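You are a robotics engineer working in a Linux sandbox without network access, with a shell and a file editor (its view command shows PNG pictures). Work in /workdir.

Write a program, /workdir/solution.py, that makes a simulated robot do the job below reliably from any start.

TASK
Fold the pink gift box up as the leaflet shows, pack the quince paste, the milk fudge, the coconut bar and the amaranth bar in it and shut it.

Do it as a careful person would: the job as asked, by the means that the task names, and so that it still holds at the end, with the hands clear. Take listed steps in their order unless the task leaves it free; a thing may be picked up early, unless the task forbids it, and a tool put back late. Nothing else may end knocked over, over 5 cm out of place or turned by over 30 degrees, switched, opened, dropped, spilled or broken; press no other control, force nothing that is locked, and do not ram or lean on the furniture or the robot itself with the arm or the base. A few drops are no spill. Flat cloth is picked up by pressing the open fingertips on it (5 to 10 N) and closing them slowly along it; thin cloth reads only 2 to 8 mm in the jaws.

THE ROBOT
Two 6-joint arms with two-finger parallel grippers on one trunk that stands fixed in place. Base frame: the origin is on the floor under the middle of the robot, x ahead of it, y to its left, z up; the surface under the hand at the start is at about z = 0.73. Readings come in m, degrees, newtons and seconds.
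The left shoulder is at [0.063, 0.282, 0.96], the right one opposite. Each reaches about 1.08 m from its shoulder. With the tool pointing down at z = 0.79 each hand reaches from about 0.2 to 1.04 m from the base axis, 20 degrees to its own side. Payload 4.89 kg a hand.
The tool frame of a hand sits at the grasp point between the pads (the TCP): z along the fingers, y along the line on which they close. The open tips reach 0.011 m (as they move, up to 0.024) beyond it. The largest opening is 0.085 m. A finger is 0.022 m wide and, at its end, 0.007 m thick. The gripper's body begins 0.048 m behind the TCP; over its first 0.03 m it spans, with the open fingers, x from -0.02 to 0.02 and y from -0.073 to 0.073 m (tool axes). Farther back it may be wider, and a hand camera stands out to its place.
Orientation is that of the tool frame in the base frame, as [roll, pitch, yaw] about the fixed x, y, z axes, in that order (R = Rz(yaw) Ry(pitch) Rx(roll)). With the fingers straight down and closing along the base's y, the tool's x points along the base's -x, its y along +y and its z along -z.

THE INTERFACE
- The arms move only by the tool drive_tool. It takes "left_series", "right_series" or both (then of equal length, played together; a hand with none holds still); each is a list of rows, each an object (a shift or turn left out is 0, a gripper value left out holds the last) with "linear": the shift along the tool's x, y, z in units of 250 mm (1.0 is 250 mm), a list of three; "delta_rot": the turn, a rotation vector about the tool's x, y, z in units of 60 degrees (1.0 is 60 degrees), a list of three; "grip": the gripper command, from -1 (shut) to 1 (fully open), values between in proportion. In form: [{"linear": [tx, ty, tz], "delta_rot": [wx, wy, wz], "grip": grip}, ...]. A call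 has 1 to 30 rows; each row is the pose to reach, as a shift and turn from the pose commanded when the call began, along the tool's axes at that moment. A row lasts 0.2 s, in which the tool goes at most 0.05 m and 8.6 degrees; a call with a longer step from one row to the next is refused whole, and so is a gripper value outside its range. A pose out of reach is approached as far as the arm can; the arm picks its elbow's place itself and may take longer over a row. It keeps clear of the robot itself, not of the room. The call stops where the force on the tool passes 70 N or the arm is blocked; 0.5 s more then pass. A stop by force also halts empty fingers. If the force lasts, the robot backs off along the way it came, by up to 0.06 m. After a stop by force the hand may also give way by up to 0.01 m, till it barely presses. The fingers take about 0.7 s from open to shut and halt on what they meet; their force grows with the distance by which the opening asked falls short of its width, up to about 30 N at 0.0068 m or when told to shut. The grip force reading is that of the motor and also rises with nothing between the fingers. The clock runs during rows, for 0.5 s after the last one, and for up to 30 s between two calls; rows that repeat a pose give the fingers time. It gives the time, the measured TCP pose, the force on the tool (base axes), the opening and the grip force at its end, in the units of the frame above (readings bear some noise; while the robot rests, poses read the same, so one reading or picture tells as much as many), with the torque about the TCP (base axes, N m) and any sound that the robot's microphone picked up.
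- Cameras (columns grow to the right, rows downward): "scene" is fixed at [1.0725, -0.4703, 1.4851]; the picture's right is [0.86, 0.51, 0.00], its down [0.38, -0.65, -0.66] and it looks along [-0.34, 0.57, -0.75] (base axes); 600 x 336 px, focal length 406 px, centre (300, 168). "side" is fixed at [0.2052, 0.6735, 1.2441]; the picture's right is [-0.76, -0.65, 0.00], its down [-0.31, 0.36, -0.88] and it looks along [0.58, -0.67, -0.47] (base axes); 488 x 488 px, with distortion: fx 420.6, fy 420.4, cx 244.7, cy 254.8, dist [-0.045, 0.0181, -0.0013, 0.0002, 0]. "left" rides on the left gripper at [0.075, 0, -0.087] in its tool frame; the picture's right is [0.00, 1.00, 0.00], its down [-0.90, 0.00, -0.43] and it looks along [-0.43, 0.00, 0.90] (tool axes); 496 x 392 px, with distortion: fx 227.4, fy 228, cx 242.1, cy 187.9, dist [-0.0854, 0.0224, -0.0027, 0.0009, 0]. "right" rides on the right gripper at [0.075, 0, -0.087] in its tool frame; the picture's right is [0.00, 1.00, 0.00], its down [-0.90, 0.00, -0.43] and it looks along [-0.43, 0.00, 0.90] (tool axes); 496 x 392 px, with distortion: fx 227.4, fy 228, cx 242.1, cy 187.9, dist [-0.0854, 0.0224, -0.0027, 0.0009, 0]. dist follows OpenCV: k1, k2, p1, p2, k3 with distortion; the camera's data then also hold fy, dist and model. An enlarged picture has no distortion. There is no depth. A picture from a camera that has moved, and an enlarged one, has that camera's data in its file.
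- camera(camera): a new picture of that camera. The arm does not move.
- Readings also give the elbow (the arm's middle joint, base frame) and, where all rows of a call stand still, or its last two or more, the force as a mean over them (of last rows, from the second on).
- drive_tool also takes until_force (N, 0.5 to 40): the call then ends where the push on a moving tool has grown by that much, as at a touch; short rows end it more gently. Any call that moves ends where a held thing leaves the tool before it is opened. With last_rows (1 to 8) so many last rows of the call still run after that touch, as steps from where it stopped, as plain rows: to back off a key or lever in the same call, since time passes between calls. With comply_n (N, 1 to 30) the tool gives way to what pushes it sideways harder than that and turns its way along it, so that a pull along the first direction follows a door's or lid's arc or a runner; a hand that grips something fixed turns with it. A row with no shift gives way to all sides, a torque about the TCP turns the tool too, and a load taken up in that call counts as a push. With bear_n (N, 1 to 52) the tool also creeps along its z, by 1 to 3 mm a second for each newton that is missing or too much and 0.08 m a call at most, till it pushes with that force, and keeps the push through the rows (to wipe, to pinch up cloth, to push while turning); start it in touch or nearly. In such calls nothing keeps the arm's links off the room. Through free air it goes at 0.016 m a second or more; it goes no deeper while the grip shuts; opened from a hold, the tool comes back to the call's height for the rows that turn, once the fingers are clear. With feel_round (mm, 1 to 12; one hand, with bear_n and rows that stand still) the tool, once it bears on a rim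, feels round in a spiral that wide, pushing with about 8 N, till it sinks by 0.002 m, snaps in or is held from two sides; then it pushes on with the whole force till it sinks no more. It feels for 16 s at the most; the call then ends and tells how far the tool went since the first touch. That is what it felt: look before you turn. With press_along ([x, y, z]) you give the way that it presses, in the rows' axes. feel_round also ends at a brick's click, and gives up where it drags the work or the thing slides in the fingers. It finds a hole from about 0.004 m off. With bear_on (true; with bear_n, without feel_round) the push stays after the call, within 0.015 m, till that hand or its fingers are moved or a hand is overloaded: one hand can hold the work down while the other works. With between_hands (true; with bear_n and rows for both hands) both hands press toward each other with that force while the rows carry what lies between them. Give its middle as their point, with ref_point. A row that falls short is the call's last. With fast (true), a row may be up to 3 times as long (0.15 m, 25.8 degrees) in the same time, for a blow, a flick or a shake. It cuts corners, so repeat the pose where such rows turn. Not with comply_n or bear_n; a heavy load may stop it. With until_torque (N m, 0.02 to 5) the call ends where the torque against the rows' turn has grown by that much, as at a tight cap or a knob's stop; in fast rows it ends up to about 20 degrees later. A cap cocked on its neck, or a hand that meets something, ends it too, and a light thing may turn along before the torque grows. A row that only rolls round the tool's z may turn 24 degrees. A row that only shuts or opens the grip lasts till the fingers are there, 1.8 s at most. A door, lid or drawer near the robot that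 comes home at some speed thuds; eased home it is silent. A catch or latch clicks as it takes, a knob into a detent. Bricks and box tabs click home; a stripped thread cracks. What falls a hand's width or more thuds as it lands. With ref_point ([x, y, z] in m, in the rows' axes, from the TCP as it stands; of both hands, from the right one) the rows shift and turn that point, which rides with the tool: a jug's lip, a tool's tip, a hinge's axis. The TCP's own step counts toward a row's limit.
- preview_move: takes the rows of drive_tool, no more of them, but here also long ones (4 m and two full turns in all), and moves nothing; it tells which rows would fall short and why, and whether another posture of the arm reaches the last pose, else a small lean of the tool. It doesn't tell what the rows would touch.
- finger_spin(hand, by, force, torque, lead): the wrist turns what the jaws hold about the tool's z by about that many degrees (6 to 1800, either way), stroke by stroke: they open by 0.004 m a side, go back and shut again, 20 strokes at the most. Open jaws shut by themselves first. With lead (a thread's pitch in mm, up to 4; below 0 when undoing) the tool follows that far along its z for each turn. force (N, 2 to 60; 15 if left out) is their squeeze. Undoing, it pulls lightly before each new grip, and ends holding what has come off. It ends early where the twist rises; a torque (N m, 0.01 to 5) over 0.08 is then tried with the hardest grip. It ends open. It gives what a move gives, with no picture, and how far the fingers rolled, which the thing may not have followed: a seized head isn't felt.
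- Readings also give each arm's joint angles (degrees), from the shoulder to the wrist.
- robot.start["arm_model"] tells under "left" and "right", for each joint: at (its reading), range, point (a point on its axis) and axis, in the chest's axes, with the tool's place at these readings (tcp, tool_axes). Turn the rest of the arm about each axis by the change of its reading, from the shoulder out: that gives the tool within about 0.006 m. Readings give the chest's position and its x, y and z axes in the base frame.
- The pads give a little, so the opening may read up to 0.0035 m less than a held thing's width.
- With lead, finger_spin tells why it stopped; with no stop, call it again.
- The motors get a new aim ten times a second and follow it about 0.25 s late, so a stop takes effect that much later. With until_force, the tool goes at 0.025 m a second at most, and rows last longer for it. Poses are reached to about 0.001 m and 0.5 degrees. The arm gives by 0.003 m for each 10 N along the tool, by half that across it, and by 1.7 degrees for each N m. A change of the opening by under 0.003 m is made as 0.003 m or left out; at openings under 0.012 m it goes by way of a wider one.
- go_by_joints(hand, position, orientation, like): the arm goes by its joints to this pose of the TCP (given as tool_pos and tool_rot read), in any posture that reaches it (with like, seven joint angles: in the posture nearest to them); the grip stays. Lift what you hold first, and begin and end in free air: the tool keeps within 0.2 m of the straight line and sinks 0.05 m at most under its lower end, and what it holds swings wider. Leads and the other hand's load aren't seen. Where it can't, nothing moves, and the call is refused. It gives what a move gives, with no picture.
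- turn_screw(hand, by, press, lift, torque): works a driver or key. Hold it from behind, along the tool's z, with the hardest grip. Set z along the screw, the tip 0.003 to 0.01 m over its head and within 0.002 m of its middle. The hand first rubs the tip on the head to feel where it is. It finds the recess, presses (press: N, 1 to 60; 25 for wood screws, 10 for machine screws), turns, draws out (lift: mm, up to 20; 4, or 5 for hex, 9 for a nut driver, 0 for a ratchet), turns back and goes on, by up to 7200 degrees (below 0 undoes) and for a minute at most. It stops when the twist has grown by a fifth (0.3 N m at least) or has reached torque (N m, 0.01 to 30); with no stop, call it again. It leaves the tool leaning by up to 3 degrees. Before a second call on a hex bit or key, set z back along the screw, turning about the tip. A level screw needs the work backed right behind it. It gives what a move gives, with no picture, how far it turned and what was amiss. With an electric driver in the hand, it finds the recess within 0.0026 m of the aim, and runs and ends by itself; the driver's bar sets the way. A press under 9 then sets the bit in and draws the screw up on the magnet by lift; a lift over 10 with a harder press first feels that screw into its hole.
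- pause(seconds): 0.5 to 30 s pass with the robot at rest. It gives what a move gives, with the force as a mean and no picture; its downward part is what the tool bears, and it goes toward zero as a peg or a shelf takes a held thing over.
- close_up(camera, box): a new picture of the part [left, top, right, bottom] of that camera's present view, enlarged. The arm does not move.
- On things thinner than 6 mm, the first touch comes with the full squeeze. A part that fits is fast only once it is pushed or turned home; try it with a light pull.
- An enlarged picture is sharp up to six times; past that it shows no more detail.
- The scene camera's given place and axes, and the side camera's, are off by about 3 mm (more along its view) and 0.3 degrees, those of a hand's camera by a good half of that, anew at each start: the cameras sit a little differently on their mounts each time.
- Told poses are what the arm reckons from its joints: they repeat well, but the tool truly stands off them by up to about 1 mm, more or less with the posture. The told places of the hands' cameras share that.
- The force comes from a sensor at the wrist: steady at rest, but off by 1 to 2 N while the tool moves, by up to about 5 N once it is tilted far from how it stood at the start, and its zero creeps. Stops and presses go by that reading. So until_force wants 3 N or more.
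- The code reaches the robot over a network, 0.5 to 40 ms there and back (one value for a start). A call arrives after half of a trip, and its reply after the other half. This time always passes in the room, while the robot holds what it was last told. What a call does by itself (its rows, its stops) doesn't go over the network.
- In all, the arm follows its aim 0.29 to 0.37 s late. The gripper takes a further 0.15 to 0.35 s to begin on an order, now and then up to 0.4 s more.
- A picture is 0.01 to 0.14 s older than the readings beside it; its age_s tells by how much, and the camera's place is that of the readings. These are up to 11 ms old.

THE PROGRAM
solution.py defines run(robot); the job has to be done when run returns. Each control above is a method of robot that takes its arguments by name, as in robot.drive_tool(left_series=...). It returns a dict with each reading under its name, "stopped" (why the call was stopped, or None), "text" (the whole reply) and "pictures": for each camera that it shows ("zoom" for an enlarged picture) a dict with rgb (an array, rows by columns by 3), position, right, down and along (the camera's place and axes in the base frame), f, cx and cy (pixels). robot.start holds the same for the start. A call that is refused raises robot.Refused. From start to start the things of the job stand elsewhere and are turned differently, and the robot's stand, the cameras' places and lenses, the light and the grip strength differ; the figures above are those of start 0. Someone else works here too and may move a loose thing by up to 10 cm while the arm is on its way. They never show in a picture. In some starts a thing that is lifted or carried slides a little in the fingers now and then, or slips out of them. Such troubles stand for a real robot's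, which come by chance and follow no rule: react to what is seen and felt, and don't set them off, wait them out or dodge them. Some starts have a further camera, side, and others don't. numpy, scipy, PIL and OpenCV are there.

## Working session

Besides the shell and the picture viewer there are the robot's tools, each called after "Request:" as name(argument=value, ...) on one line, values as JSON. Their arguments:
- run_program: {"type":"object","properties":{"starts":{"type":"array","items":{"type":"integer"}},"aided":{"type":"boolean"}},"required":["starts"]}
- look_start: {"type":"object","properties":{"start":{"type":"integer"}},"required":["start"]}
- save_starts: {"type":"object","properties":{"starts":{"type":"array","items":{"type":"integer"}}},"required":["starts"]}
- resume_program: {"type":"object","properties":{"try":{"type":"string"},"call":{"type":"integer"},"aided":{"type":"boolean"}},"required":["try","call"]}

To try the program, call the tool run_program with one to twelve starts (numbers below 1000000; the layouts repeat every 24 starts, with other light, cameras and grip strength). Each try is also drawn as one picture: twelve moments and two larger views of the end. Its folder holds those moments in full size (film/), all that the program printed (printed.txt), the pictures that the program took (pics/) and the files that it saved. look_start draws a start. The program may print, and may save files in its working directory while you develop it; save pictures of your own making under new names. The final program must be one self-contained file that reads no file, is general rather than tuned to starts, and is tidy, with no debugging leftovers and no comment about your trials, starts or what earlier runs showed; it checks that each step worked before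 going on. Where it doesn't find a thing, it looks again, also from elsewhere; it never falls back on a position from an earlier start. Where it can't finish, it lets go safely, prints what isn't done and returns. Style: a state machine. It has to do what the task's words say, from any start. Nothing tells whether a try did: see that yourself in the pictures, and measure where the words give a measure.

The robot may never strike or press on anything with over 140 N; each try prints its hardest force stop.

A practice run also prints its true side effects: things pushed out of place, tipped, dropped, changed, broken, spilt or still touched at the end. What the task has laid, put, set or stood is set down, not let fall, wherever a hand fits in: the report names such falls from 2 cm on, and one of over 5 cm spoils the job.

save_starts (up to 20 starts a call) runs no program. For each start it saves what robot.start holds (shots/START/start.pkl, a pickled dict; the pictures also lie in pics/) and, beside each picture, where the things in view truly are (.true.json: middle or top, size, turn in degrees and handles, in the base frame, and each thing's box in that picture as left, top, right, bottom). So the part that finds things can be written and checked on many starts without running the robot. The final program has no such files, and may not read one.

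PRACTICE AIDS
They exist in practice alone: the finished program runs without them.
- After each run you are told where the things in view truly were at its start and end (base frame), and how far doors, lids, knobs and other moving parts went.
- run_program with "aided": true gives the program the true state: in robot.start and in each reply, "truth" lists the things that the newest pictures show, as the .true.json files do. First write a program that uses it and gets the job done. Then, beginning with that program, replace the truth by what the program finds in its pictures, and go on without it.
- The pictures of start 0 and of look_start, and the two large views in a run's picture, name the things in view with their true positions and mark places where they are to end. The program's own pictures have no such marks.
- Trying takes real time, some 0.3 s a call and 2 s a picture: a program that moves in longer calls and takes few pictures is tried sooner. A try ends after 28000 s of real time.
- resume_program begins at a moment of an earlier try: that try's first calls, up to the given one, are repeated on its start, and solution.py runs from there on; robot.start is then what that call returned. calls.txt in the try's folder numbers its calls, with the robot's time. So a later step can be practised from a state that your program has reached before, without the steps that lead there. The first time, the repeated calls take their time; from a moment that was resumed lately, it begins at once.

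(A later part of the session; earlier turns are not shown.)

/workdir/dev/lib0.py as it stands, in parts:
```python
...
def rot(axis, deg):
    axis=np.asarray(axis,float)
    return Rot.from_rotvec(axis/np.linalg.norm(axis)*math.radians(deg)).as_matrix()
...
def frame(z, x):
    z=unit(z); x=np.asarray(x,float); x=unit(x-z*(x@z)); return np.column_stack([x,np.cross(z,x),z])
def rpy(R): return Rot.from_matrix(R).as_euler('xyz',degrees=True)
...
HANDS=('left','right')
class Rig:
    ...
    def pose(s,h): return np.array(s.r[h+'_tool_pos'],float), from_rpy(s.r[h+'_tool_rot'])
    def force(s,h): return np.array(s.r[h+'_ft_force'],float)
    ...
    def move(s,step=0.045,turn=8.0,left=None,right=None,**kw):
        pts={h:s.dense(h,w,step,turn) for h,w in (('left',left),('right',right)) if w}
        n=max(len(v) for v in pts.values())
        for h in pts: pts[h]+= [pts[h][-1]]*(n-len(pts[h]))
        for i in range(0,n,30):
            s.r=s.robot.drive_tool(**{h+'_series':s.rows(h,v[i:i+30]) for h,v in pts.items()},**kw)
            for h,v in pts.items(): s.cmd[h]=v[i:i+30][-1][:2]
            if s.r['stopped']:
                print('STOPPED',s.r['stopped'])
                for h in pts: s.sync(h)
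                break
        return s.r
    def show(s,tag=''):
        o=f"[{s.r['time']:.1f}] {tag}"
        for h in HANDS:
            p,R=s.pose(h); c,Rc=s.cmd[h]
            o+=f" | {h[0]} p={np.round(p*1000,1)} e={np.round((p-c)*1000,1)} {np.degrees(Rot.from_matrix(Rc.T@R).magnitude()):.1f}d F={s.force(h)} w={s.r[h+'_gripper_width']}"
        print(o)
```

Request:
run_program(starts=[7], aided=true)

```text
start 7: the program ran to its end; ended at 11 s after 17 calls; force stops 0; side effects: none; picture: runs/004_start7/film.png
truly, at the start (base frame, m): pink gift box middle [0.775, -0.052, 0.731], turned -98.0 degrees; quince paste middle [0.608, 0.176, 0.739], turned 96.0 degrees; pink gift box inside top [0.779, -0.052, 0.732], turned -98.0 degrees; milk fudge middle [0.85, -0.25, 0.739], turned -138.0 degrees; coconut bar middle [0.983, -0.207, 0.739], turned 64.0 degrees; amaranth bar middle [0.685, 0.267, 0.739], turned 85.0 degrees; brass wing nut middle [0.79, 0.397, 0.83], turned -90.0 degrees; pink gift box right front ear middle [0.683, -0.146, 0.731], turned to -0.0 degrees (shut 90.0, open 0.0); pink gift box right inner wall middle [0.751, -0.218, 0.731], turned to 0.0 degrees (shut 90.0, open 0.0); pink gift box right wall top middle [0.755, -0.191, 0.731], turned to 0.0 degrees (shut 90.0, open 0.0); pink gift box right outer wall middle [0.759, -0.163, 0.731], turned to -0.0 degrees (shut 90.0, open 0.0); mill bridge middle [0.79, 0.461, 0.819], turned -90.0 degrees; pink gift box left front ear middle [0.714, 0.065, 0.731], turned to -0.0 degrees (shut 90.0, open 0.0); pink gift box front wall middle [0.697, -0.04, 0.731], turned to 0.0 degrees (shut 90.0, open 0.0); pink gift box left inner wall middle [0.8, 0.114, 0.731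], turned to 0.0 degrees (shut 90.0, open 0.0); pink gift box left wall top middle [0.796, 0.087, 0.731], turned to 0.0 degrees (shut 90.0, open 0.0)
truly, at the end (base frame, m): pink gift box middle [0.775, -0.052, 0.731], turned -98.0 degrees; quince paste middle [0.608, 0.176, 0.739], turned 96.0 degrees; pink gift box inside top [0.779, -0.052, 0.732], turned -98.0 degrees; milk fudge middle [0.85, -0.25, 0.739], turned -138.0 degrees; coconut bar middle [0.983, -0.207, 0.739], turned 64.0 degrees; amaranth bar middle [0.685, 0.267, 0.739], turned 85.0 degrees; pink gift box right front ear middle [0.683, -0.146, 0.731], turned to -0.0 degrees (shut 90.0, open 0.0); pink gift box right inner wall middle [0.751, -0.218, 0.731], turned to 0.0 degrees (shut 90.0, open 0.0); pink gift box right wall top middle [0.755, -0.191, 0.731], turned to 0.0 degrees (shut 90.0, open 0.0); pink gift box right outer wall middle [0.759, -0.163, 0.731], turned to -0.0 degrees (shut 90.0, open 0.0); pink gift box left front ear middle [0.714, 0.065, 0.731], turned to -0.0 degrees (shut 90.0, open 0.0); pink gift box front wall middle [0.697, -0.04, 0.731], turned to 0.0 degrees (shut 90.0, open 0.0); pink gift box left inner wall middle [0.8, 0.114, 0.731], turned to 0.0 degrees (shut 90.0, open 0.0); pink gift box left wall top middle [0.796, 0.087, 0.731], turned to 0.0 degrees (shut 90.0, open 0.0); pink gift box left outer wall middle [0.792, 0.059, 0.731], turned to -0.0 degrees (shut 90.0, open 0.0); pink gift box right back ear middle [0.837, -0.169, 0.731], turned to 0.0 degrees (shut 90.0, open 0.0)
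truly, parts that move: pink gift box right front ear turns from 90 (shut) to 0 (open) degrees: -0 at the start, -0 to -0 on the way, -0 at the end; pink gift box right inner wall turns from 90 (shut) to 0 (open) degrees: 0 at the start, 0 to 0 on the way, 0 at the end; pink gift box right wall top turns from 90 (shut) to 0 (open) degrees: 0 at the start, 0 to 0 on the way, 0 at the end; pink gift box right outer wall turns from 90 (shut) to 0 (open) degrees: -0 at the start, -0 to -0 on the way, -0 at the end; pink gift box left front ear turns from 90 (shut) to 0 (open) degrees: -0 at the start, -0 to -0 on the way, -0 at the end; pink gift box front wall turns from 90 (shut) to 0 (open) degrees: 0 at the start, 0 to 0 on the way, 0 at the end; pink gift box left inner wall turns from 90 (shut) to 0 (open) degrees: 0 at the start, 0 to 0 on the way, 0 at the end; pink gift box left wall top turns from 90 (shut) to 0 (open) degrees: 0 at the start, 0 to 0 on the way, 0 at the end
1.4785614013671875 time: 2.5
left_tool_pos: [0.5998, 0.35, 1.0]
left_tool_rot: [-179.8, 0.1, 179.9]
left_ft_force: [-0.2, -0.1, 0.8]
left_ft_torque: [0.01, -0.02, 0.0]
left_gripper_width: 0.0
left_grip_force: 18.2
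left_joint angles: [-6.9, 8.2, 0.0, 102.5, 110.8, 89.8, -7.0]
left_elbow: [0.1209, 0.42, 1.381]
right_tool_pos: [0.7786, -0.0745, 0.9336]
right_tool_rot: [-179.9, -23.2, -179.9]
right_ft_force: [-0.4, -1.8, 0.3]
right_ft_torque: [0.19, -0.07, -0.1]
right_gripper_width: 0.0
right_grip_force: 18.5
right_joint angles: [14.3, 70.8, 0.0, 5.3, 53.5, 84.6, 13.1]
right_elbow: [0.4471, -0.314, 1.1]
right hand out of reach, approached as far as the arm can: row 8 (row 8: joint 3 at its end (1 is at the shoulder); short by 0.026 m and 2.0 degrees)
left joints allow a turn about the tool's z of: [160.0, -180.0]
right joints allow a turn about the tool's z of: [160.0, -180.0]
chest position: [-0.0, -0.0001, 0.96]
chest axes: [[1.0, 0.0001, 0.0], [-0.0001, 1.0, 0.0], [0.0, 0.0, 1.0]] []
[2.5]  | l p=[ 599.8  350.  1000. ] e=[-0.2  0.   0. ] 0.2d F=[-0.2 -0.1  0.8] w=0.0 | r p=[778.6 -74.5 933.6] e=[-21.4 -14.5   3.6] 2.3d F=[-0.4 -1.8  0.3] w=0.0
[3.5]  | l p=[599.9 349.9 999.9] e=[-0.1 -0.1 -0.1] 0.2d F=[-0.8 -0.5  0.8] w=0.0 | r p=[780.2 -75.8 933. ] e=[-149.8    4.2    3. ] 2.4d F=[-0.2 -1.6 -0.1] w=0.0
[10.5]  | l p=[667.1 126.1 992.5] e=[-12.9  46.1   2.5] 25.0d F=[-2.4  0.4  2.2] w=0.0 | r p=[ 599.9 -195.   945.6] e=[-150.1    5.    -4.4] 2.2d F=[ 0.3 -0.4  0.3] w=0.0
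```

```bash
cd /workdir; cat > dev/mont.py <<'EOF'
import sys,glob
from PIL import Image, ImageDraw
def mont(files,out,cols=3,scale=1.0):
    ims=[Image.open(f).convert('RGB') for f in files]
    w=max(i.width for i in ims); h=max(i.height for i in ims)
    rows=(len(ims)+cols-1)//cols
    W=Image.new('RGB',(w*cols,h*rows))
    for k,(im,f) in enumerate(zip(ims,files)):
        ImageDraw.Draw(im).text((3,3),f.split('/')[-1],fill=(255,255,0))
        W.paste(im,((k%cols)*w,(k//cols)*h))
    if scale!=1: W=W.resize((int(W.width*scale),int(W.height*scale)),Image.LANCZOS)
    W.save(out)
if __name__=='__main__':
    mont(sys.argv[3:],'/workdir/tmp/a.png',int(sys.argv[1]),float(sys.argv[2]))
EOF
ls runs/004_start7/pics/*.png; python3 dev/mont.py 4 1 $(ls runs/004_start7/pics/*.png | grep -v 000_)
```

```text
runs/004_start7/pics/000_left.png
runs/004_start7/pics/000_right.png
runs/004_start7/pics/000_scene.png
runs/004_start7/pics/000_side.png
runs/004_start7/pics/002_right.png
runs/004_start7/pics/003_zoom.png
runs/004_start7/pics/004_zoom.png
runs/004_start7/pics/005_zoom.png
runs/004_start7/pics/006_zoom.png
runs/004_start7/pics/007_zoom.png
runs/004_start7/pics/009_right.png
runs/004_start7/pics/010_zoom.png
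runs/004_start7/pics/011_zoom.png
runs/004_start7/pics/012_zoom.png
runs/004_start7/pics/016_left.png
runs/004_start7/pics/017_zoom.png
runs/004_start7/pics/018_side.png
```

View /workdir/tmp/a.png

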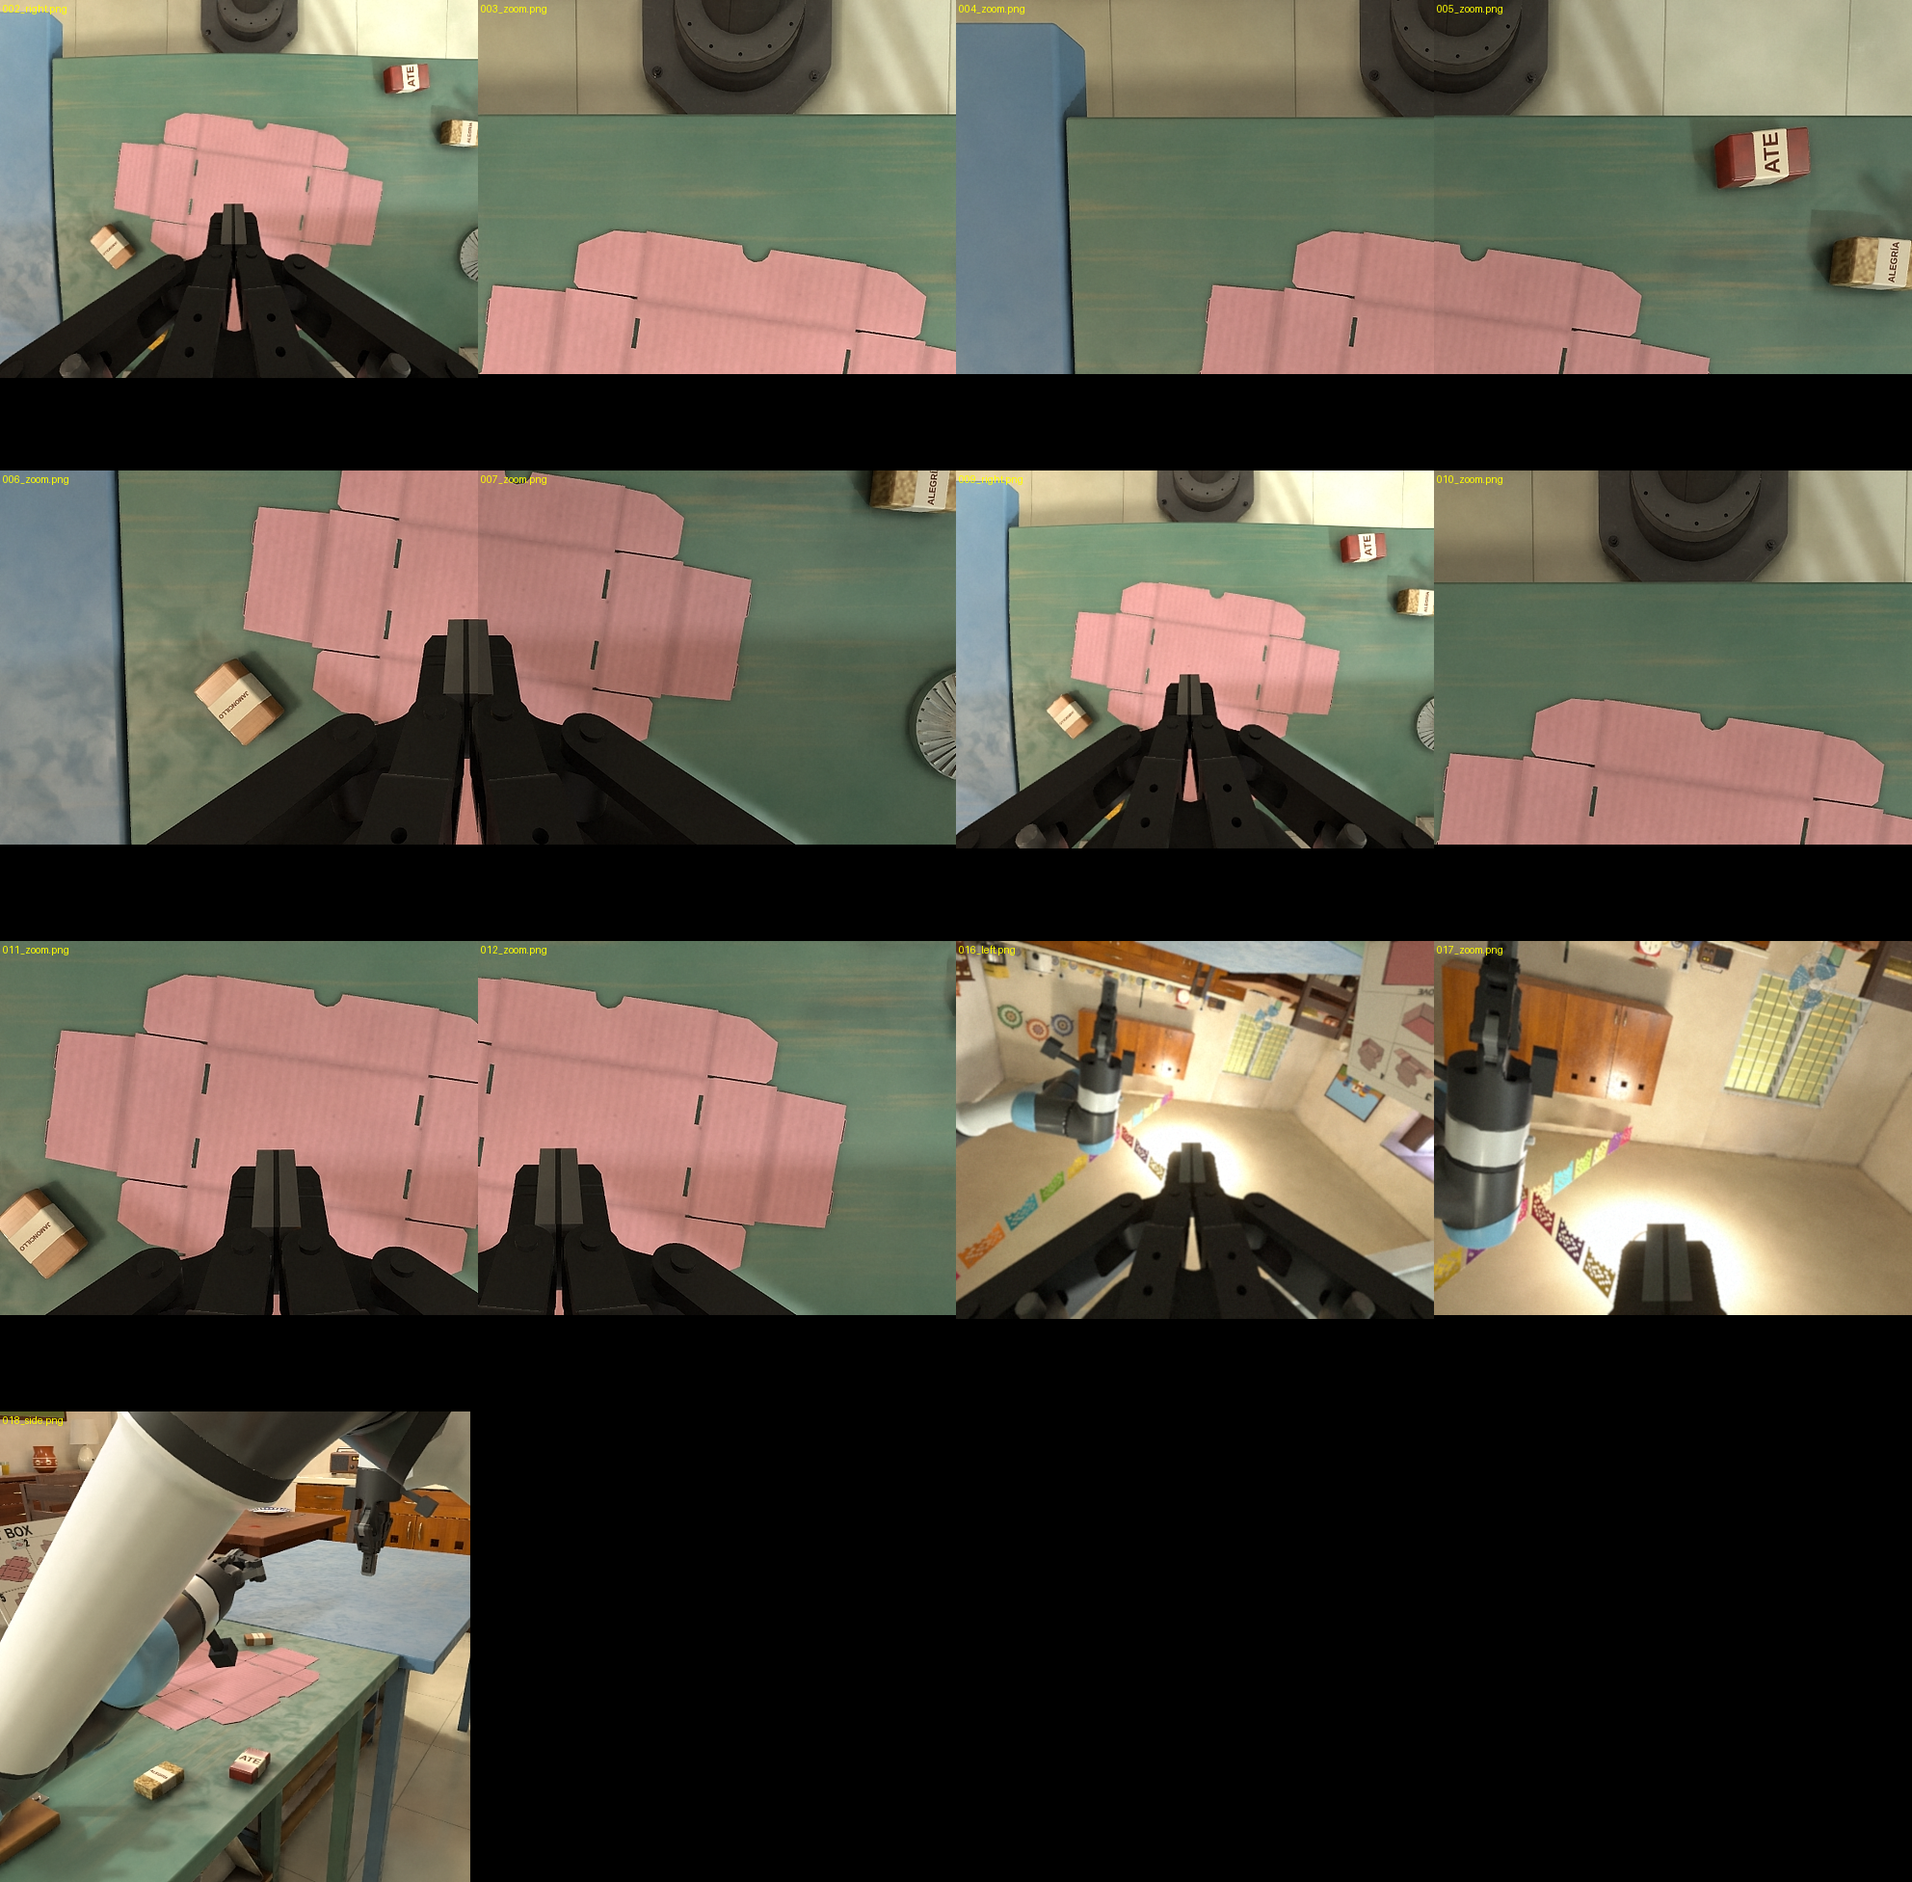

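```bash
cd /workdir; cat >> dev/lib0.py <<'EOF'

PIV={'front wall':(0,-53.4),'back wall':(0,53.4),'lid':(0,105.8),'tuck flap':(0,210.3)}
CEN={'front wall':(0,-78.9),'back wall':(0,79.6),'lid':(0,158.1),'tuck flap':(0,232.7)}
for sd,sg in (('left',-1),('right',1)):
    for n,pv,ce in (('back ear',(83.4,79.9),(106.8,77.9)),('front ear',(83.4,-79.9),(106.8,-77.9)),('inner wall',(142.65,0),(168.2,0)),('outer wall',(85.85,0),(112,0)),('wall top',(137.8,0),(140.4,0)),('lid wing',(77.8,157),(96.85,159.6))):
        PIV[sd+' '+n]=(sg*pv[0],pv[1]); CEN[sd+' '+n]=(sg*ce[0],ce[1])
def truth_box(tr):
    """box frame from the truth list (flat parts only)"""
    A=[];B=[]
    for t in tr:
        n=t['name'][14:]
        if t['name']=='pink gift box': A.append((0,0));B.append(t['centre'][:2]); yaw=t['yaw']
        elif t['name'].startswith('pink gift box ') and n in PIV and abs(t['centre'][2]-0.731)<0.0006 and abs(t['pivot'][2]-0.731)<0.0006:
            A+= [PIV[n],CEN[n]]; B+=[t['pivot'][:2],t['centre'][:2]]
    A=np.array(A)/1000;B=np.array(B)
    if len(A)>3:
        a=A-A.mean(0);b=B-B.mean(0)
        th=math.atan2((a[:,0]*b[:,1]-a[:,1]*b[:,0]).sum(),(a*b).sum())
    else: th=math.radians(yaw)
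    R=rot([0,0,1],math.degrees(th)); c=B.mean(0)-R[:2,:2]@A.mean(0)
    return np.array([c[0],c[1],0.73]),R
def angles(r):
    o=[]
    for t in r.get('truth',[]):
        if t['name']=='pink gift box': o.append(f"box {t['centre']} y{t['yaw']} t{t['tilt']}")
        elif 'now' in t and t['name'].startswith('pink'): o.append(''.join(w[0] for w in t['name'][14:].split())+'=%g'%t['now'])
    return ' '.join(o)
EOF
cat > dev/e2.py <<'EOF'
def run(robot):
    g=Rig(robot)
    c,B=truth_box(robot.start['truth'])
    print(c,rpy(B))
    W=lambda x,y,z: c+B@np.array([x,y,z])/1000
    T=lambda z,x: B@frame(z,x)
    TIP=0.024
    def tip(p,R): return (p-R[:,2]*TIP,R)
    RL=T([0.3,0,-1],[0,-1,0])
    RR=T([0,0,-1],[1,0,0])
    g.move(left=[tip(W(0,0,100),RL)+(-1,),tip(W(0,0,15),RL)],right=[tip(W(215,0,100),RR)+(-1,),tip(W(215,0,10),RR)])
    g.show('above')
    r=g.move(left=[tip(W(0,0,-5),RL)],step=0.002,until_force=5)
    g.show('ltouch'); print(r['text'])
    r=g.move(left=[g.cmd['left']]*8,bear_n=12,bear_on=True)
    g.show('bear'); print(r['text'])
    r=g.move(right=[tip(W(215,0,-5),RR)],step=0.001,until_force=3)
    g.show('rtouch'); print(r['text'])
    r=robot.camera(camera='right')
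    r=robot.camera(camera='scene')
    r=robot.close_up(camera='scene',box=[260,250,360,306])
    p,R=g.cmd['right']
    for i in range(6):
        p=p+[0,0,0.0002]
        g.move(right=[(p,R)]*2); g.show('up')
    print(angles(g.r))
EOF
cat dev/lib0.py dev/e2.py > solution.py
```

```text
(no output)
```

Request:
run_program(starts=[7], aided=true)

```text
start 7: the program ran to its end; ended at 18 s after 13 calls; force stops 0; side effects: sweets box is still touched; picture: runs/005_start7/film.png
truly, at the start (base frame, m): pink gift box middle [0.775, -0.052, 0.731], turned -98.0 degrees; quince paste middle [0.608, 0.176, 0.739], turned 96.0 degrees; pink gift box inside top [0.779, -0.052, 0.732], turned -98.0 degrees; milk fudge middle [0.85, -0.25, 0.739], turned -138.0 degrees; coconut bar middle [0.983, -0.207, 0.739], turned 64.0 degrees; amaranth bar middle [0.685, 0.267, 0.739], turned 85.0 degrees; brass wing nut middle [0.79, 0.397, 0.83], turned -90.0 degrees; pink gift box right front ear middle [0.683, -0.146, 0.731], turned to -0.0 degrees (shut 90.0, open 0.0); pink gift box right inner wall middle [0.751, -0.218, 0.731], turned to 0.0 degrees (shut 90.0, open 0.0); pink gift box right wall top middle [0.755, -0.191, 0.731], turned to 0.0 degrees (shut 90.0, open 0.0); pink gift box right outer wall middle [0.759, -0.163, 0.731], turned to -0.0 degrees (shut 90.0, open 0.0); mill bridge middle [0.79, 0.461, 0.819], turned -90.0 degrees; pink gift box left front ear middle [0.714, 0.065, 0.731], turned to -0.0 degrees (shut 90.0, open 0.0); pink gift box front wall middle [0.697, -0.04, 0.731], turned to 0.0 degrees (shut 90.0, open 0.0); pink gift box left inner wall middle [0.8, 0.114, 0.731], turned to 0.0 degrees (shut 90.0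, open 0.0); pink gift box left wall top middle [0.796, 0.087, 0.731], turned to 0.0 degrees (shut 90.0, open 0.0)
truly, at the end (base frame, m): pink gift box middle [0.776, -0.052, 0.731], turned -98.0 degrees; quince paste middle [0.608, 0.176, 0.739], turned 96.0 degrees; pink gift box inside top [0.78, -0.053, 0.732], turned -98.0 degrees; milk fudge middle [0.85, -0.25, 0.739], turned -138.0 degrees; coconut bar middle [0.983, -0.207, 0.739], turned 64.0 degrees; amaranth bar middle [0.685, 0.267, 0.739], turned 85.0 degrees; pink gift box right inner wall middle [0.751, -0.219, 0.731], turned to -0.0 degrees (shut 90.0, open 0.0); pink gift box right wall top middle [0.755, -0.191, 0.731], turned to -0.0 degrees (shut 90.0, open 0.0); pink gift box front wall middle [0.697, -0.041, 0.731], turned to 0.0 degrees (shut 90.0, open 0.0); pink gift box back wall middle [0.855, -0.064, 0.731], turned to 0.0 degrees (shut 90.0, open 0.0); pink gift box right outer wall middle [0.759, -0.163, 0.731], turned to 0.0 degrees (shut 90.0, open 0.0); pink gift box left outer wall middle [0.792, 0.058, 0.731], turned to 0.0 degrees (shut 90.0, open 0.0); pink gift box left front ear middle [0.714, 0.065, 0.731], turned to 0.0 degrees (shut 90.0, open 0.0); pink gift box left back ear middle [0.869, 0.042, 0.731], turned to 0.0 degrees (shut 90.0, open 0.0); pink gift box right front ear middle [0.683, -0.146, 0.731], turned to 0.0 degrees (shut 90.0, open 0.0); pink gift box left wall top middle [0.796, 0.086, 0.731], turned to -0.0 degrees (shut 90.0, open 0.0)
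truly, parts that move: pink gift box right front ear turns from 90 (shut) to 0 (open) degrees: -0 at the start, -0 to -0 on the way, 0 at the end; pink gift box right inner wall turns from 90 (shut) to 0 (open) degrees: 0 at the start, 0 to 0 on the way, -0 at the end; pink gift box right wall top turns from 90 (shut) to 0 (open) degrees: 0 at the start, 0 to 0 on the way, -0 at the end; pink gift box right outer wall turns from 90 (shut) to 0 (open) degrees: -0 at the start, -0 to -0 on the way, 0 at the end; pink gift box left front ear turns from 90 (shut) to 0 (open) degrees: -0 at the start, -0 to -0 on the way, 0 at the end; pink gift box front wall turns from 90 (shut) to 0 (open) degrees: 0 at the start, 0 to 0 on the way, 0 at the end; pink gift box left inner wall turns from 90 (shut) to 0 (open) degrees: 0 at the start, 0 to 0 on the way, 0 at the end; pink gift box left wall top turns from 90 (shut) to 0 (open) degrees: 0 at the start, 0 to 0 on the way, -0 at the end
0, -160.0]
chest position: [-0.0003, -0.0, 0.96]
chest axes: [[1.0, 0.0, 0.0003], [0.0, 1.0, -0.0001], [-0.0003, 0.0001, 1.0]]
STOPPED stopped in row 14 (right hand): the force on the tool changed by as much as was asked; the commanded pose now lies on the row's line, as far along as the tool got
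[11.5] rtouch | l p=[776.6 -45.5 755.4] e=[ 0.3 -0.1 -0.7] 0.1d F=[-1.9  3.9 10.6] w=0.0 | r p=[ 742.8 -264.5  754. ] e=[0. 0. 0.] 0.0d F=[ 0.8 -0.2 -0.4] w=0.0
time: 11.5
left_tool_pos: [0.7766, -0.0455, 0.7554]
left_tool_rot: [-163.3, 0.1, 171.4]
left_ft_force: [-1.9, 3.9, 10.6]
left_still pressing with: 12
left_ft_torque: [-0.14, 0.02, -0.03]
left_gripper_width: 0.0
left_grip_force: 12.8
left_joint angles: [19.3, 61.0, 0.0, 57.1, 121.4, 73.6, 11.2]
left_elbow: [0.4079, 0.2899, 1.1659]
right_tool_pos: [0.7428, -0.2645, 0.754]
right_tool_rot: [179.9, 0.0, -98.7]
right_ft_force: [0.8, -0.2, -0.4]
right_ft_torque: [0.02, 0.08, 0.02]
right_gripper_width: 0.0
right_grip_force: 18.0
right_joint angles: [1.8, 44.8, 0.0, 87.9, 132.6, 90.0, -79.5]
right_elbow: [0.3589, -0.4042, 1.262]
right joints allow a turn about the tool's z of: [250.0, -90.0]
chest position: [-0.0003, -0.0, 0.96]
chest axes: [[1.0, 0.0, 0.0003], [0.0, 1.0, -0.0001], [-0.0003, 0.0001, 1.0]]
stopped in row 14 (right hand): the force on the tool changed by as much as was asked; the commanded pose now lies on the row's line, as far along as the tool got
[12.7] up | l p=[776.6 -45.6 755.4] e=[ 0.3 -0.2 -0.7] 0.1d F=[-2.3  4.  10.8] w=0.0 | r p=[ 742.8 -264.5  754.2] e=[0. 0. 0.] 0.0d F=[ 0.8 -0.4 -0.4] w=0.0
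[13.8] up | l p=[776.6 -45.6 755.4] e=[ 0.3 -0.2 -0.7] 0.1d F=[-2.   3.9 10.6] w=0.0 | r p=[ 742.8 -264.5  754.2] e=[ 0.   0.  -0.2] 0.0d F=[ 0.8 -0.3 -0.5] w=0.0
[14.9] up | l p=[776.6 -45.6 755.4] e=[ 0.3 -0.2 -0.7] 0.1d F=[-2.   4.  10.6] w=0.0 | r p=[ 742.8 -264.5  754.2] e=[ 0.   0.  -0.4] 0.0d F=[ 0.6 -0.2 -0.3] w=0.0
[16.0] up | l p=[776.6 -45.6 755.4] e=[ 0.3 -0.2 -0.7] 0.1d F=[-1.9  3.8 10.6] w=0.0 | r p=[ 742.8 -264.5  754.2] e=[ 0.   0.  -0.6] 0.0d F=[ 0.9 -0.2 -0.3] w=0.0
[17.1] up | l p=[776.6 -45.6 755.4] e=[ 0.3 -0.2 -0.7] 0.1d F=[-2.2  3.7 10.5] w=0.0 | r p=[ 742.8 -264.5  754.2] e=[ 0.   0.  -0.8] 0.0d F=[ 0.8 -0.2 -0.2] w=0.0
[18.2] up | l p=[776.6 -45.6 755.4] e=[ 0.3 -0.2 -0.7] 0.1d F=[-2.1  3.8 10.7] w=0.0 | r p=[ 743.  -264.8  755.1] e=[ 0.2 -0.3 -0.1] 0.0d F=[ 0.6 -0.3  0.1] w=0.0
box [0.776, -0.052, 0.731] y-98.0 t0 riw=-0 rwt=-0 fw=0 bw=0 row=0 low=0 lfe=0 lbe=0 rfe=0 lwt=-0
```

```bash
cd /workdir; grep -v -E "^(left_|right_|chest|time)" runs/005_start7/printed.txt | cut -c1-330 | head -20;  python3 dev/mont.py 3 1 $(ls runs/005_start7/pics/*.png | grep -v 000_)
```

```text
[ 0.77529696 -0.05199336  0.73      ] [  0.          0.        -98.4223493]
[3.3] above | l p=[776.3 -45.2 768.1] e=[-0.  -0.   0.1] 0.2d F=[-0.6  0.7  0.6] w=0.0 | r p=[ 743.6 -264.8  764.6] e=[-0.2 -0.1  0.6] 0.3d F=[ 0.6 -0.4  0.4] w=0.0
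STOPPED stopped in row 10 (left hand): the force on the tool changed by as much as was asked; the commanded pose now lies on the row's line, as far along as the tool got
[5.8] ltouch | l p=[776.3 -45.4 756.1] e=[0. 0. 0.] 0.0d F=[0.  0.8 2.1] w=0.0 | r p=[ 743.4 -265.   764.2] e=[-0.4 -0.3  0.2] 0.3d F=[ 0.4 -0.7 -0.1] w=0.0
left joints allow a turn about the tool's z of: [180.0, -160.0]
stopped in row 10 (left hand): the force on the tool changed by as much as was asked; the commanded pose now lies on the row's line, as far along as the tool got
[8.1] bear | l p=[776.6 -45.5 755.4] e=[ 0.3 -0.1 -0.7] 0.1d F=[-2.2  4.1 10.6] w=0.0 | r p=[ 743.2 -264.9  764.5] e=[-0.6 -0.2  0.5] 0.3d F=[ 0.6 -0.6  0.1] w=0.0
left joints allow a turn about the tool's z of: [180.0, -160.0]
STOPPED stopped in row 14 (right hand): the force on the tool changed by as much as was asked; the commanded pose now lies on the row's line, as far along as the tool got
[11.5] rtouch | l p=[776.6 -45.5 755.4] e=[ 0.3 -0.1 -0.7] 0.1d F=[-1.9  3.9 10.6] w=0.0 | r p=[ 742.8 -264.5  754. ] e=[0. 0. 0.] 0.0d F=[ 0.8 -0.2 -0.4] w=0.0
right joints allow a turn about the tool's z of: [250.0, -90.0]
stopped in row 14 (right hand): the force on the tool changed by as much as was asked; the commanded pose now lies on the row's line, as far along as the tool got
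[12.7] up | l p=[776.6 -45.6 755.4] e=[ 0.3 -0.2 -0.7] 0.1d F=[-2.3  4.  10.8] w=0.0 | r p=[ 742.8 -264.5  754.2] e=[0. 0. 0.] 0.0d F=[ 0.8 -0.4 -0.4] w=0.0
[13.8] up | l p=[776.6 -45.6 755.4] e=[ 0.3 -0.2 -0.7] 0.1d F=[-2.   3.9 10.6] w=0.0 | r p=[ 742.8 -264.5  754.2] e=[ 0.   0.  -0.2] 0.0d F=[ 0.8 -0.3 -0.5] w=0.0
[14.9] up | l p=[776.6 -45.6 755.4] e=[ 0.3 -0.2 -0.7] 0.1d F=[-2.   4.  10.6] w=0.0 | r p=[ 742.8 -264.5  754.2] e=[ 0.   0.  -0.4] 0.0d F=[ 0.6 -0.2 -0.3] w=0.0
[16.0] up | l p=[776.6 -45.6 755.4] e=[ 0.3 -0.2 -0.7] 0.1d F=[-1.9  3.8 10.6] w=0.0 | r p=[ 742.8 -264.5  754.2] e=[ 0.   0.  -0.6] 0.0d F=[ 0.9 -0.2 -0.3] w=0.0
[17.1] up | l p=[776.6 -45.6 755.4] e=[ 0.3 -0.2 -0.7] 0.1d F=[-2.2  3.7 10.5] w=0.0 | r p=[ 742.8 -264.5  754.2] e=[ 0.   0.  -0.8] 0.0d F=[ 0.8 -0.2 -0.2] w=0.0
[18.2] up | l p=[776.6 -45.6 755.4] e=[ 0.3 -0.2 -0.7] 0.1d F=[-2.1  3.8 10.7] w=0.0 | r p=[ 743.  -264.8  755.1] e=[ 0.2 -0.3 -0.1] 0.0d F=[ 0.6 -0.3  0.1] w=0.0
box [0.776, -0.052, 0.731] y-98.0 t0 riw=-0 rwt=-0 fw=0 bw=0 row=0 low=0 lfe=0 lbe=0 rfe=0 lwt=-0
```

View /workdir/tmp/a.png

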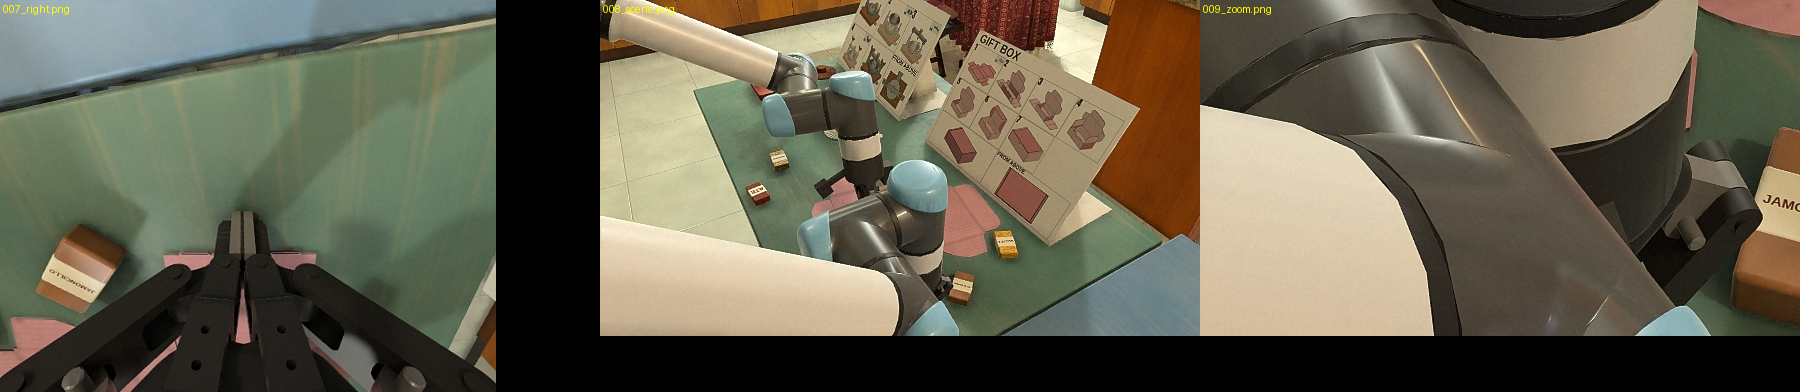

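```bash
cd /workdir; python3 - <<'EOF'
s=open('dev/lib0.py').read()
s=s.replace("print('STOPPED',s.r['stopped'])","print('STOPPED',s.r['stopped'][:70])")
s=s.replace('''    def show(s,tag=''):
        o=f"[{s.r['time']:.1f}] {tag}"
        for h in HANDS:
            p,R=s.pose(h); c,Rc=s.cmd[h]
''','''    def show(s,tag='',hands=HANDS):
        o=f"[{s.r['time']:.1f}] {tag}"
        for h in hands:
            p,R=s.pose(h); c,Rc=s.cmd[h]
            if hasattr(s,'B'):
                o+=f" | {h[0]} t={np.round(s.B.T@(p+R[:,2]*0.024-s.c)*1000,1)} e={np.round(s.B.T@(p-c)*1000,1)} F={np.round(s.B.T@s.force(h),1)}"
                continue
''').replace('''        print(o)
''','''        extra=[l for l in s.r['text'].split('\\n') if not l.startswith(('left_','right_','chest','time','stopped')) and 'joints allow' not in l]
        print(o,angles(s.r),*extra)
''')
open('dev/lib0.py','w').write(s)
EOF
cat > dev/e2.py <<'EOF'
def run(robot):
    g=Rig(robot)
    c,B=truth_box(robot.start['truth']); g.c,g.B=c,B
    W=lambda x,y,z: c+B@np.array([x,y,z])/1000
    T=lambda z,x: B@frame(z,x)
    TIP=0.024
    def tip(p,R): return (p-R[:,2]*TIP,R)
    RL=T([0.3,0,-1],[0,-1,0])
    RR=T([0,0,-1],[-1,0,0])
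    g.move(left=[tip(W(-30,0,100),RL)+(-1,),tip(W(-30,0,15),RL)],right=[tip(W(215,0,100),RR)+(-1,),tip(W(215,0,10),RR)])
    r=g.move(left=[tip(W(-30,0,-5),RL)],step=0.002,until_force=5)
    r=g.move(left=[g.cmd['left']]*8,bear_n=15,bear_on=True)
    r=g.move(right=[tip(W(215,0,-5),RR)],step=0.001,until_force=3)
    g.show('rtouch')
    robot.camera(camera='right')
    p,R=g.cmd['right']
    r=g.move(right=[(p+B@[-0.02,0,0.0001],R)],step=0.001,until_force=4)
    g.show('edge',['right'])
    p,R=g.cmd['right']
    for dx,dz in ((-0.8,0),(-1.2,1.5),(-1.4,3),(-1.8,6),(-2.5,10),(-4,15),(-8,25),(-14,35)):
        g.move(right=[(p+B@[dx/1000,0,dz/1000],R)]*2); g.show('up',['right'])
        if dz in(6,15,35): g.r=dict(g.r,**robot.camera(camera='right')); g.show('pic',[])
    p,R=g.cmd['right']
    g.move(right=[(p+B@[0.03,0,0.0],R),(p+B@[0.03,0,0.06],R)]); g.show('off',['right'])
    g.r=dict(g.r,**robot.camera(camera='right')); g.show('pic',[])
EOF
cat dev/lib0.py dev/e2.py > solution.py
```

```text
(no output)
```

Request:
run_program(starts=[7], aided=true)

```text
start 7: the program ran to its end; ended at 26 s after 19 calls; force stops 0; side effects: sweets box is still touched; picture: runs/006_start7/film.png
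truly, at the start (base frame, m): pink gift box middle [0.775, -0.052, 0.731], turned -98.0 degrees; quince paste middle [0.608, 0.176, 0.739], turned 96.0 degrees; pink gift box inside top [0.779, -0.052, 0.732], turned -98.0 degrees; milk fudge middle [0.85, -0.25, 0.739], turned -138.0 degrees; coconut bar middle [0.983, -0.207, 0.739], turned 64.0 degrees; amaranth bar middle [0.685, 0.267, 0.739], turned 85.0 degrees; brass wing nut middle [0.79, 0.397, 0.83], turned -90.0 degrees; pink gift box right front ear middle [0.683, -0.146, 0.731], turned to -0.0 degrees (shut 90.0, open 0.0); pink gift box right inner wall middle [0.751, -0.218, 0.731], turned to 0.0 degrees (shut 90.0, open 0.0); pink gift box right wall top middle [0.755, -0.191, 0.731], turned to 0.0 degrees (shut 90.0, open 0.0); pink gift box right outer wall middle [0.759, -0.163, 0.731], turned to -0.0 degrees (shut 90.0, open 0.0); mill bridge middle [0.79, 0.461, 0.819], turned -90.0 degrees; pink gift box left front ear middle [0.714, 0.065, 0.731], turned to -0.0 degrees (shut 90.0, open 0.0); pink gift box front wall middle [0.697, -0.04, 0.731], turned to 0.0 degrees (shut 90.0, open 0.0); pink gift box left inner wall middle [0.8, 0.114, 0.731], turned to 0.0 degrees (shut 90.0, open 0.0); pink gift box left wall top middle [0.796, 0.087, 0.731], turned to 0.0 degrees (shut 90.0, open 0.0)
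truly, at the end (base frame, m): pink gift box middle [0.776, -0.052, 0.731], turned -98.0 degrees; quince paste middle [0.608, 0.176, 0.739], turned 96.0 degrees; pink gift box inside top [0.78, -0.053, 0.732], turned -98.0 degrees; milk fudge middle [0.85, -0.25, 0.739], turned -138.0 degrees; coconut bar middle [0.983, -0.207, 0.739], turned 64.0 degrees; amaranth bar middle [0.685, 0.267, 0.739], turned 85.0 degrees; pink gift box left outer wall middle [0.792, 0.059, 0.731], turned to 0.0 degrees (shut 90.0, open 0.0); pink gift box front wall middle [0.698, -0.041, 0.731], turned to 0.0 degrees (shut 90.0, open 0.0); pink gift box back wall middle [0.855, -0.064, 0.731], turned to 0.0 degrees (shut 90.0, open 0.0); pink gift box left wall top middle [0.797, 0.087, 0.731], turned to -0.0 degrees (shut 90.0, open 0.0); pink gift box left front ear middle [0.715, 0.065, 0.731], turned to 0.0 degrees (shut 90.0, open 0.0); pink gift box left back ear middle [0.869, 0.042, 0.731], turned to 0.0 degrees (shut 90.0, open 0.0); pink gift box right inner wall middle [0.751, -0.218, 0.734], turned to 6.1 degrees (shut 90.0, open 0.0); pink gift box left inner wall middle [0.801, 0.114, 0.731], turned to -0.0 degrees (shut 90.0, open 0.0); pink gift box right wall top middle [0.755, -0.191, 0.731], turned to 1.2 degrees (shut 90.0, open 0.0); pink gift box right outer wall middle [0.76, -0.163, 0.731], turned to 0.0 degrees (shut 90.0, open 0.0)
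truly, parts that move: pink gift box right front ear turns from 90 (shut) to 0 (open) degrees: -0 at the start, -0 to -0 on the way, 0 at the end; pink gift box right inner wall turns from 90 (shut) to 0 (open) degrees: 0 at the start, 0 to 25.3 on the way, 6.1 at the end; pink gift box right wall top turns from 90 (shut) to 0 (open) degrees: 0 at the start, 0 to 17 on the way, 1.2 at the end; pink gift box right outer wall turns from 90 (shut) to 0 (open) degrees: -0 at the start, -0 to 2 on the way, 0 at the end; pink gift box left front ear turns from 90 (shut) to 0 (open) degrees: -0 at the start, -0 to -0 on the way, 0 at the end; pink gift box front wall turns from 90 (shut) to 0 (open) degrees: 0 at the start, 0 to 0 on the way, 0 at the end; pink gift box left inner wall turns from 90 (shut) to 0 (open) degrees: 0 at the start, 0 to 0 on the way, -0 at the end; pink gift box left wall top turns from 90 (shut) to 0 (open) degrees: 0 at the start, 0 to 0 on the way, -0 at the end
6 13.7] | r t=[214.7  -0.5   0. ] e=[0. 0. 0.] F=[-0.3  0.5  0.4] box [0.776, -0.052, 0.731] y-98.0 t0 riw=-0 rwt=-0 low=0 fw=0 bw=-0 row=0 lwt=-0 lfe=0 lbe=0 liw=-0
STOPPED stopped in row 15 (right hand): the force on the tool changed by as mu
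[15.0] edge | r t=[ 2.039e+02 -6.000e-01  2.000e-01] e=[0. 0. 0.] F=[1.4 0.9 0.6] box [0.776, -0.052, 0.731] y-98.0 t0 riw=-0 rwt=-0 low=0 fw=0 bw=0 row=0.1 lwt=-0 lfe=0 lbe=0 rfe=0
[16.1] up | r t=[203.8  -0.6   0. ] e=[ 0.7 -0.  -0.2] F=[ 3.2 -0.   2. ] box [0.776, -0.052, 0.731] y-98.0 t0 riw=-0 rwt=-0 low=0 fw=0 bw=0 row=-0 lwt=-0 lfe=0 lbe=0 rfe=0
[17.2] up | r t=[203.8  -0.3   1. ] e=[ 1.1  0.3 -0.7] F=[3.6 0.4 0.1] box [0.776, -0.052, 0.731] y-98.0 t0 riw=-0 rwt=-0 low=0 fw=0 bw=0 row=0.6 lwt=-0 lfe=0 lbe=0 rfe=0
[18.3] up | r t=[203.7  -0.4   2.7] e=[ 1.2  0.2 -0.5] F=[ 2.7 -0.1  0.1] box [0.776, -0.052, 0.731] y-98.0 t0 riw=0 rwt=0.1 low=0 fw=0 bw=0 row=1.5 lwt=-0 lfe=0 lbe=0 rfe=0
[19.4] up | r t=[ 2.037e+02 -2.000e-01  5.800e+00] e=[ 1.5  0.4 -0.4] F=[ 5.2  0.1 -1.2] box [0.776, -0.052, 0.731] y-98.0 t0 riw=1.2 rwt=1.4 low=0 fw=0 bw=-0 row=1.9 lwt=-0 lfe=0 lbe=0 rfe=0
[19.4] pic box [0.776, -0.052, 0.731] y-98.0 t0 riw=1.2 rwt=1.4 low=0 fw=0 bw=-0 row=1.9 lwt=-0 lfe=0 lbe=0 rfe=0 taken
[20.6] up | r t=[202.9   0.   10.4] e=[1.5 0.6 0.2] F=[ 5.2  1.1 -0.1] box [0.776, -0.052, 0.731] y-98.0 t0 riw=3.6 rwt=3.8 low=0 fw=0 bw=0 row=2 lwt=-0 lfe=0 lbe=0 rfe=0
[21.7] up | r t=[2.016e+02 1.000e-01 1.540e+01] e=[1.7 0.7 0.2] F=[ 5.7 -0.5  0.7] box [0.776, -0.052, 0.731] y-98.0 t0 riw=8.5 rwt=8.5 low=0 fw=0 bw=0 row=-0 lwt=-0 lfe=0 lbe=0 rfe=0
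[21.7] pic box [0.776, -0.052, 0.731] y-98.0 t0 riw=8.5 rwt=8.5 low=0 fw=0 bw=0 row=-0 lwt=-0 lfe=0 lbe=0 rfe=0 taken
[22.8] up | r t=[197.7  -0.2  25.1] e=[ 1.7  0.4 -0.1] F=[5.6 2.3 0.7] box [0.776, -0.052, 0.731] y-98.0 t0 riw=14.4 rwt=14.1 low=0 fw=0 bw=0 row=-0 lwt=-0 lfe=0 lbe=0 rfe=0
[23.9] up | r t=[ 1.907e+02 -1.000e-01  3.570e+01] e=[0.8 0.4 0.5] F=[3.9 1.2 0.7] box [0.776, -0.052, 0.731] y-98.0 t0 riw=25.3 rwt=17 low=0 fw=0 bw=0 row=-0 lwt=-0 lfe=0 lbe=0 rfe=0
[23.9] pic box [0.776, -0.052, 0.731] y-98.0 t0 riw=25.3 rwt=17 low=0 fw=0 bw=0 row=-0 lwt=-0 lfe=0 lbe=0 rfe=0 taken
[26.2] off | r t=[220.4  -0.3  94.6] e=[ 0.5  0.2 -0.6] F=[ 0.5  0.4 -0.6] box [0.776, -0.052, 0.731] y-98.0 t0 low=0 fw=0 bw=0 lwt=-0 lfe=0 lbe=0 riw=6.1 liw=-0 rwt=1.2 row=0
[26.2] pic box [0.776, -0.052, 0.731] y-98.0 t0 low=0 fw=0 bw=0 lwt=-0 lfe=0 lbe=0 riw=6.1 liw=-0 rwt=1.2 row=0 taken
```

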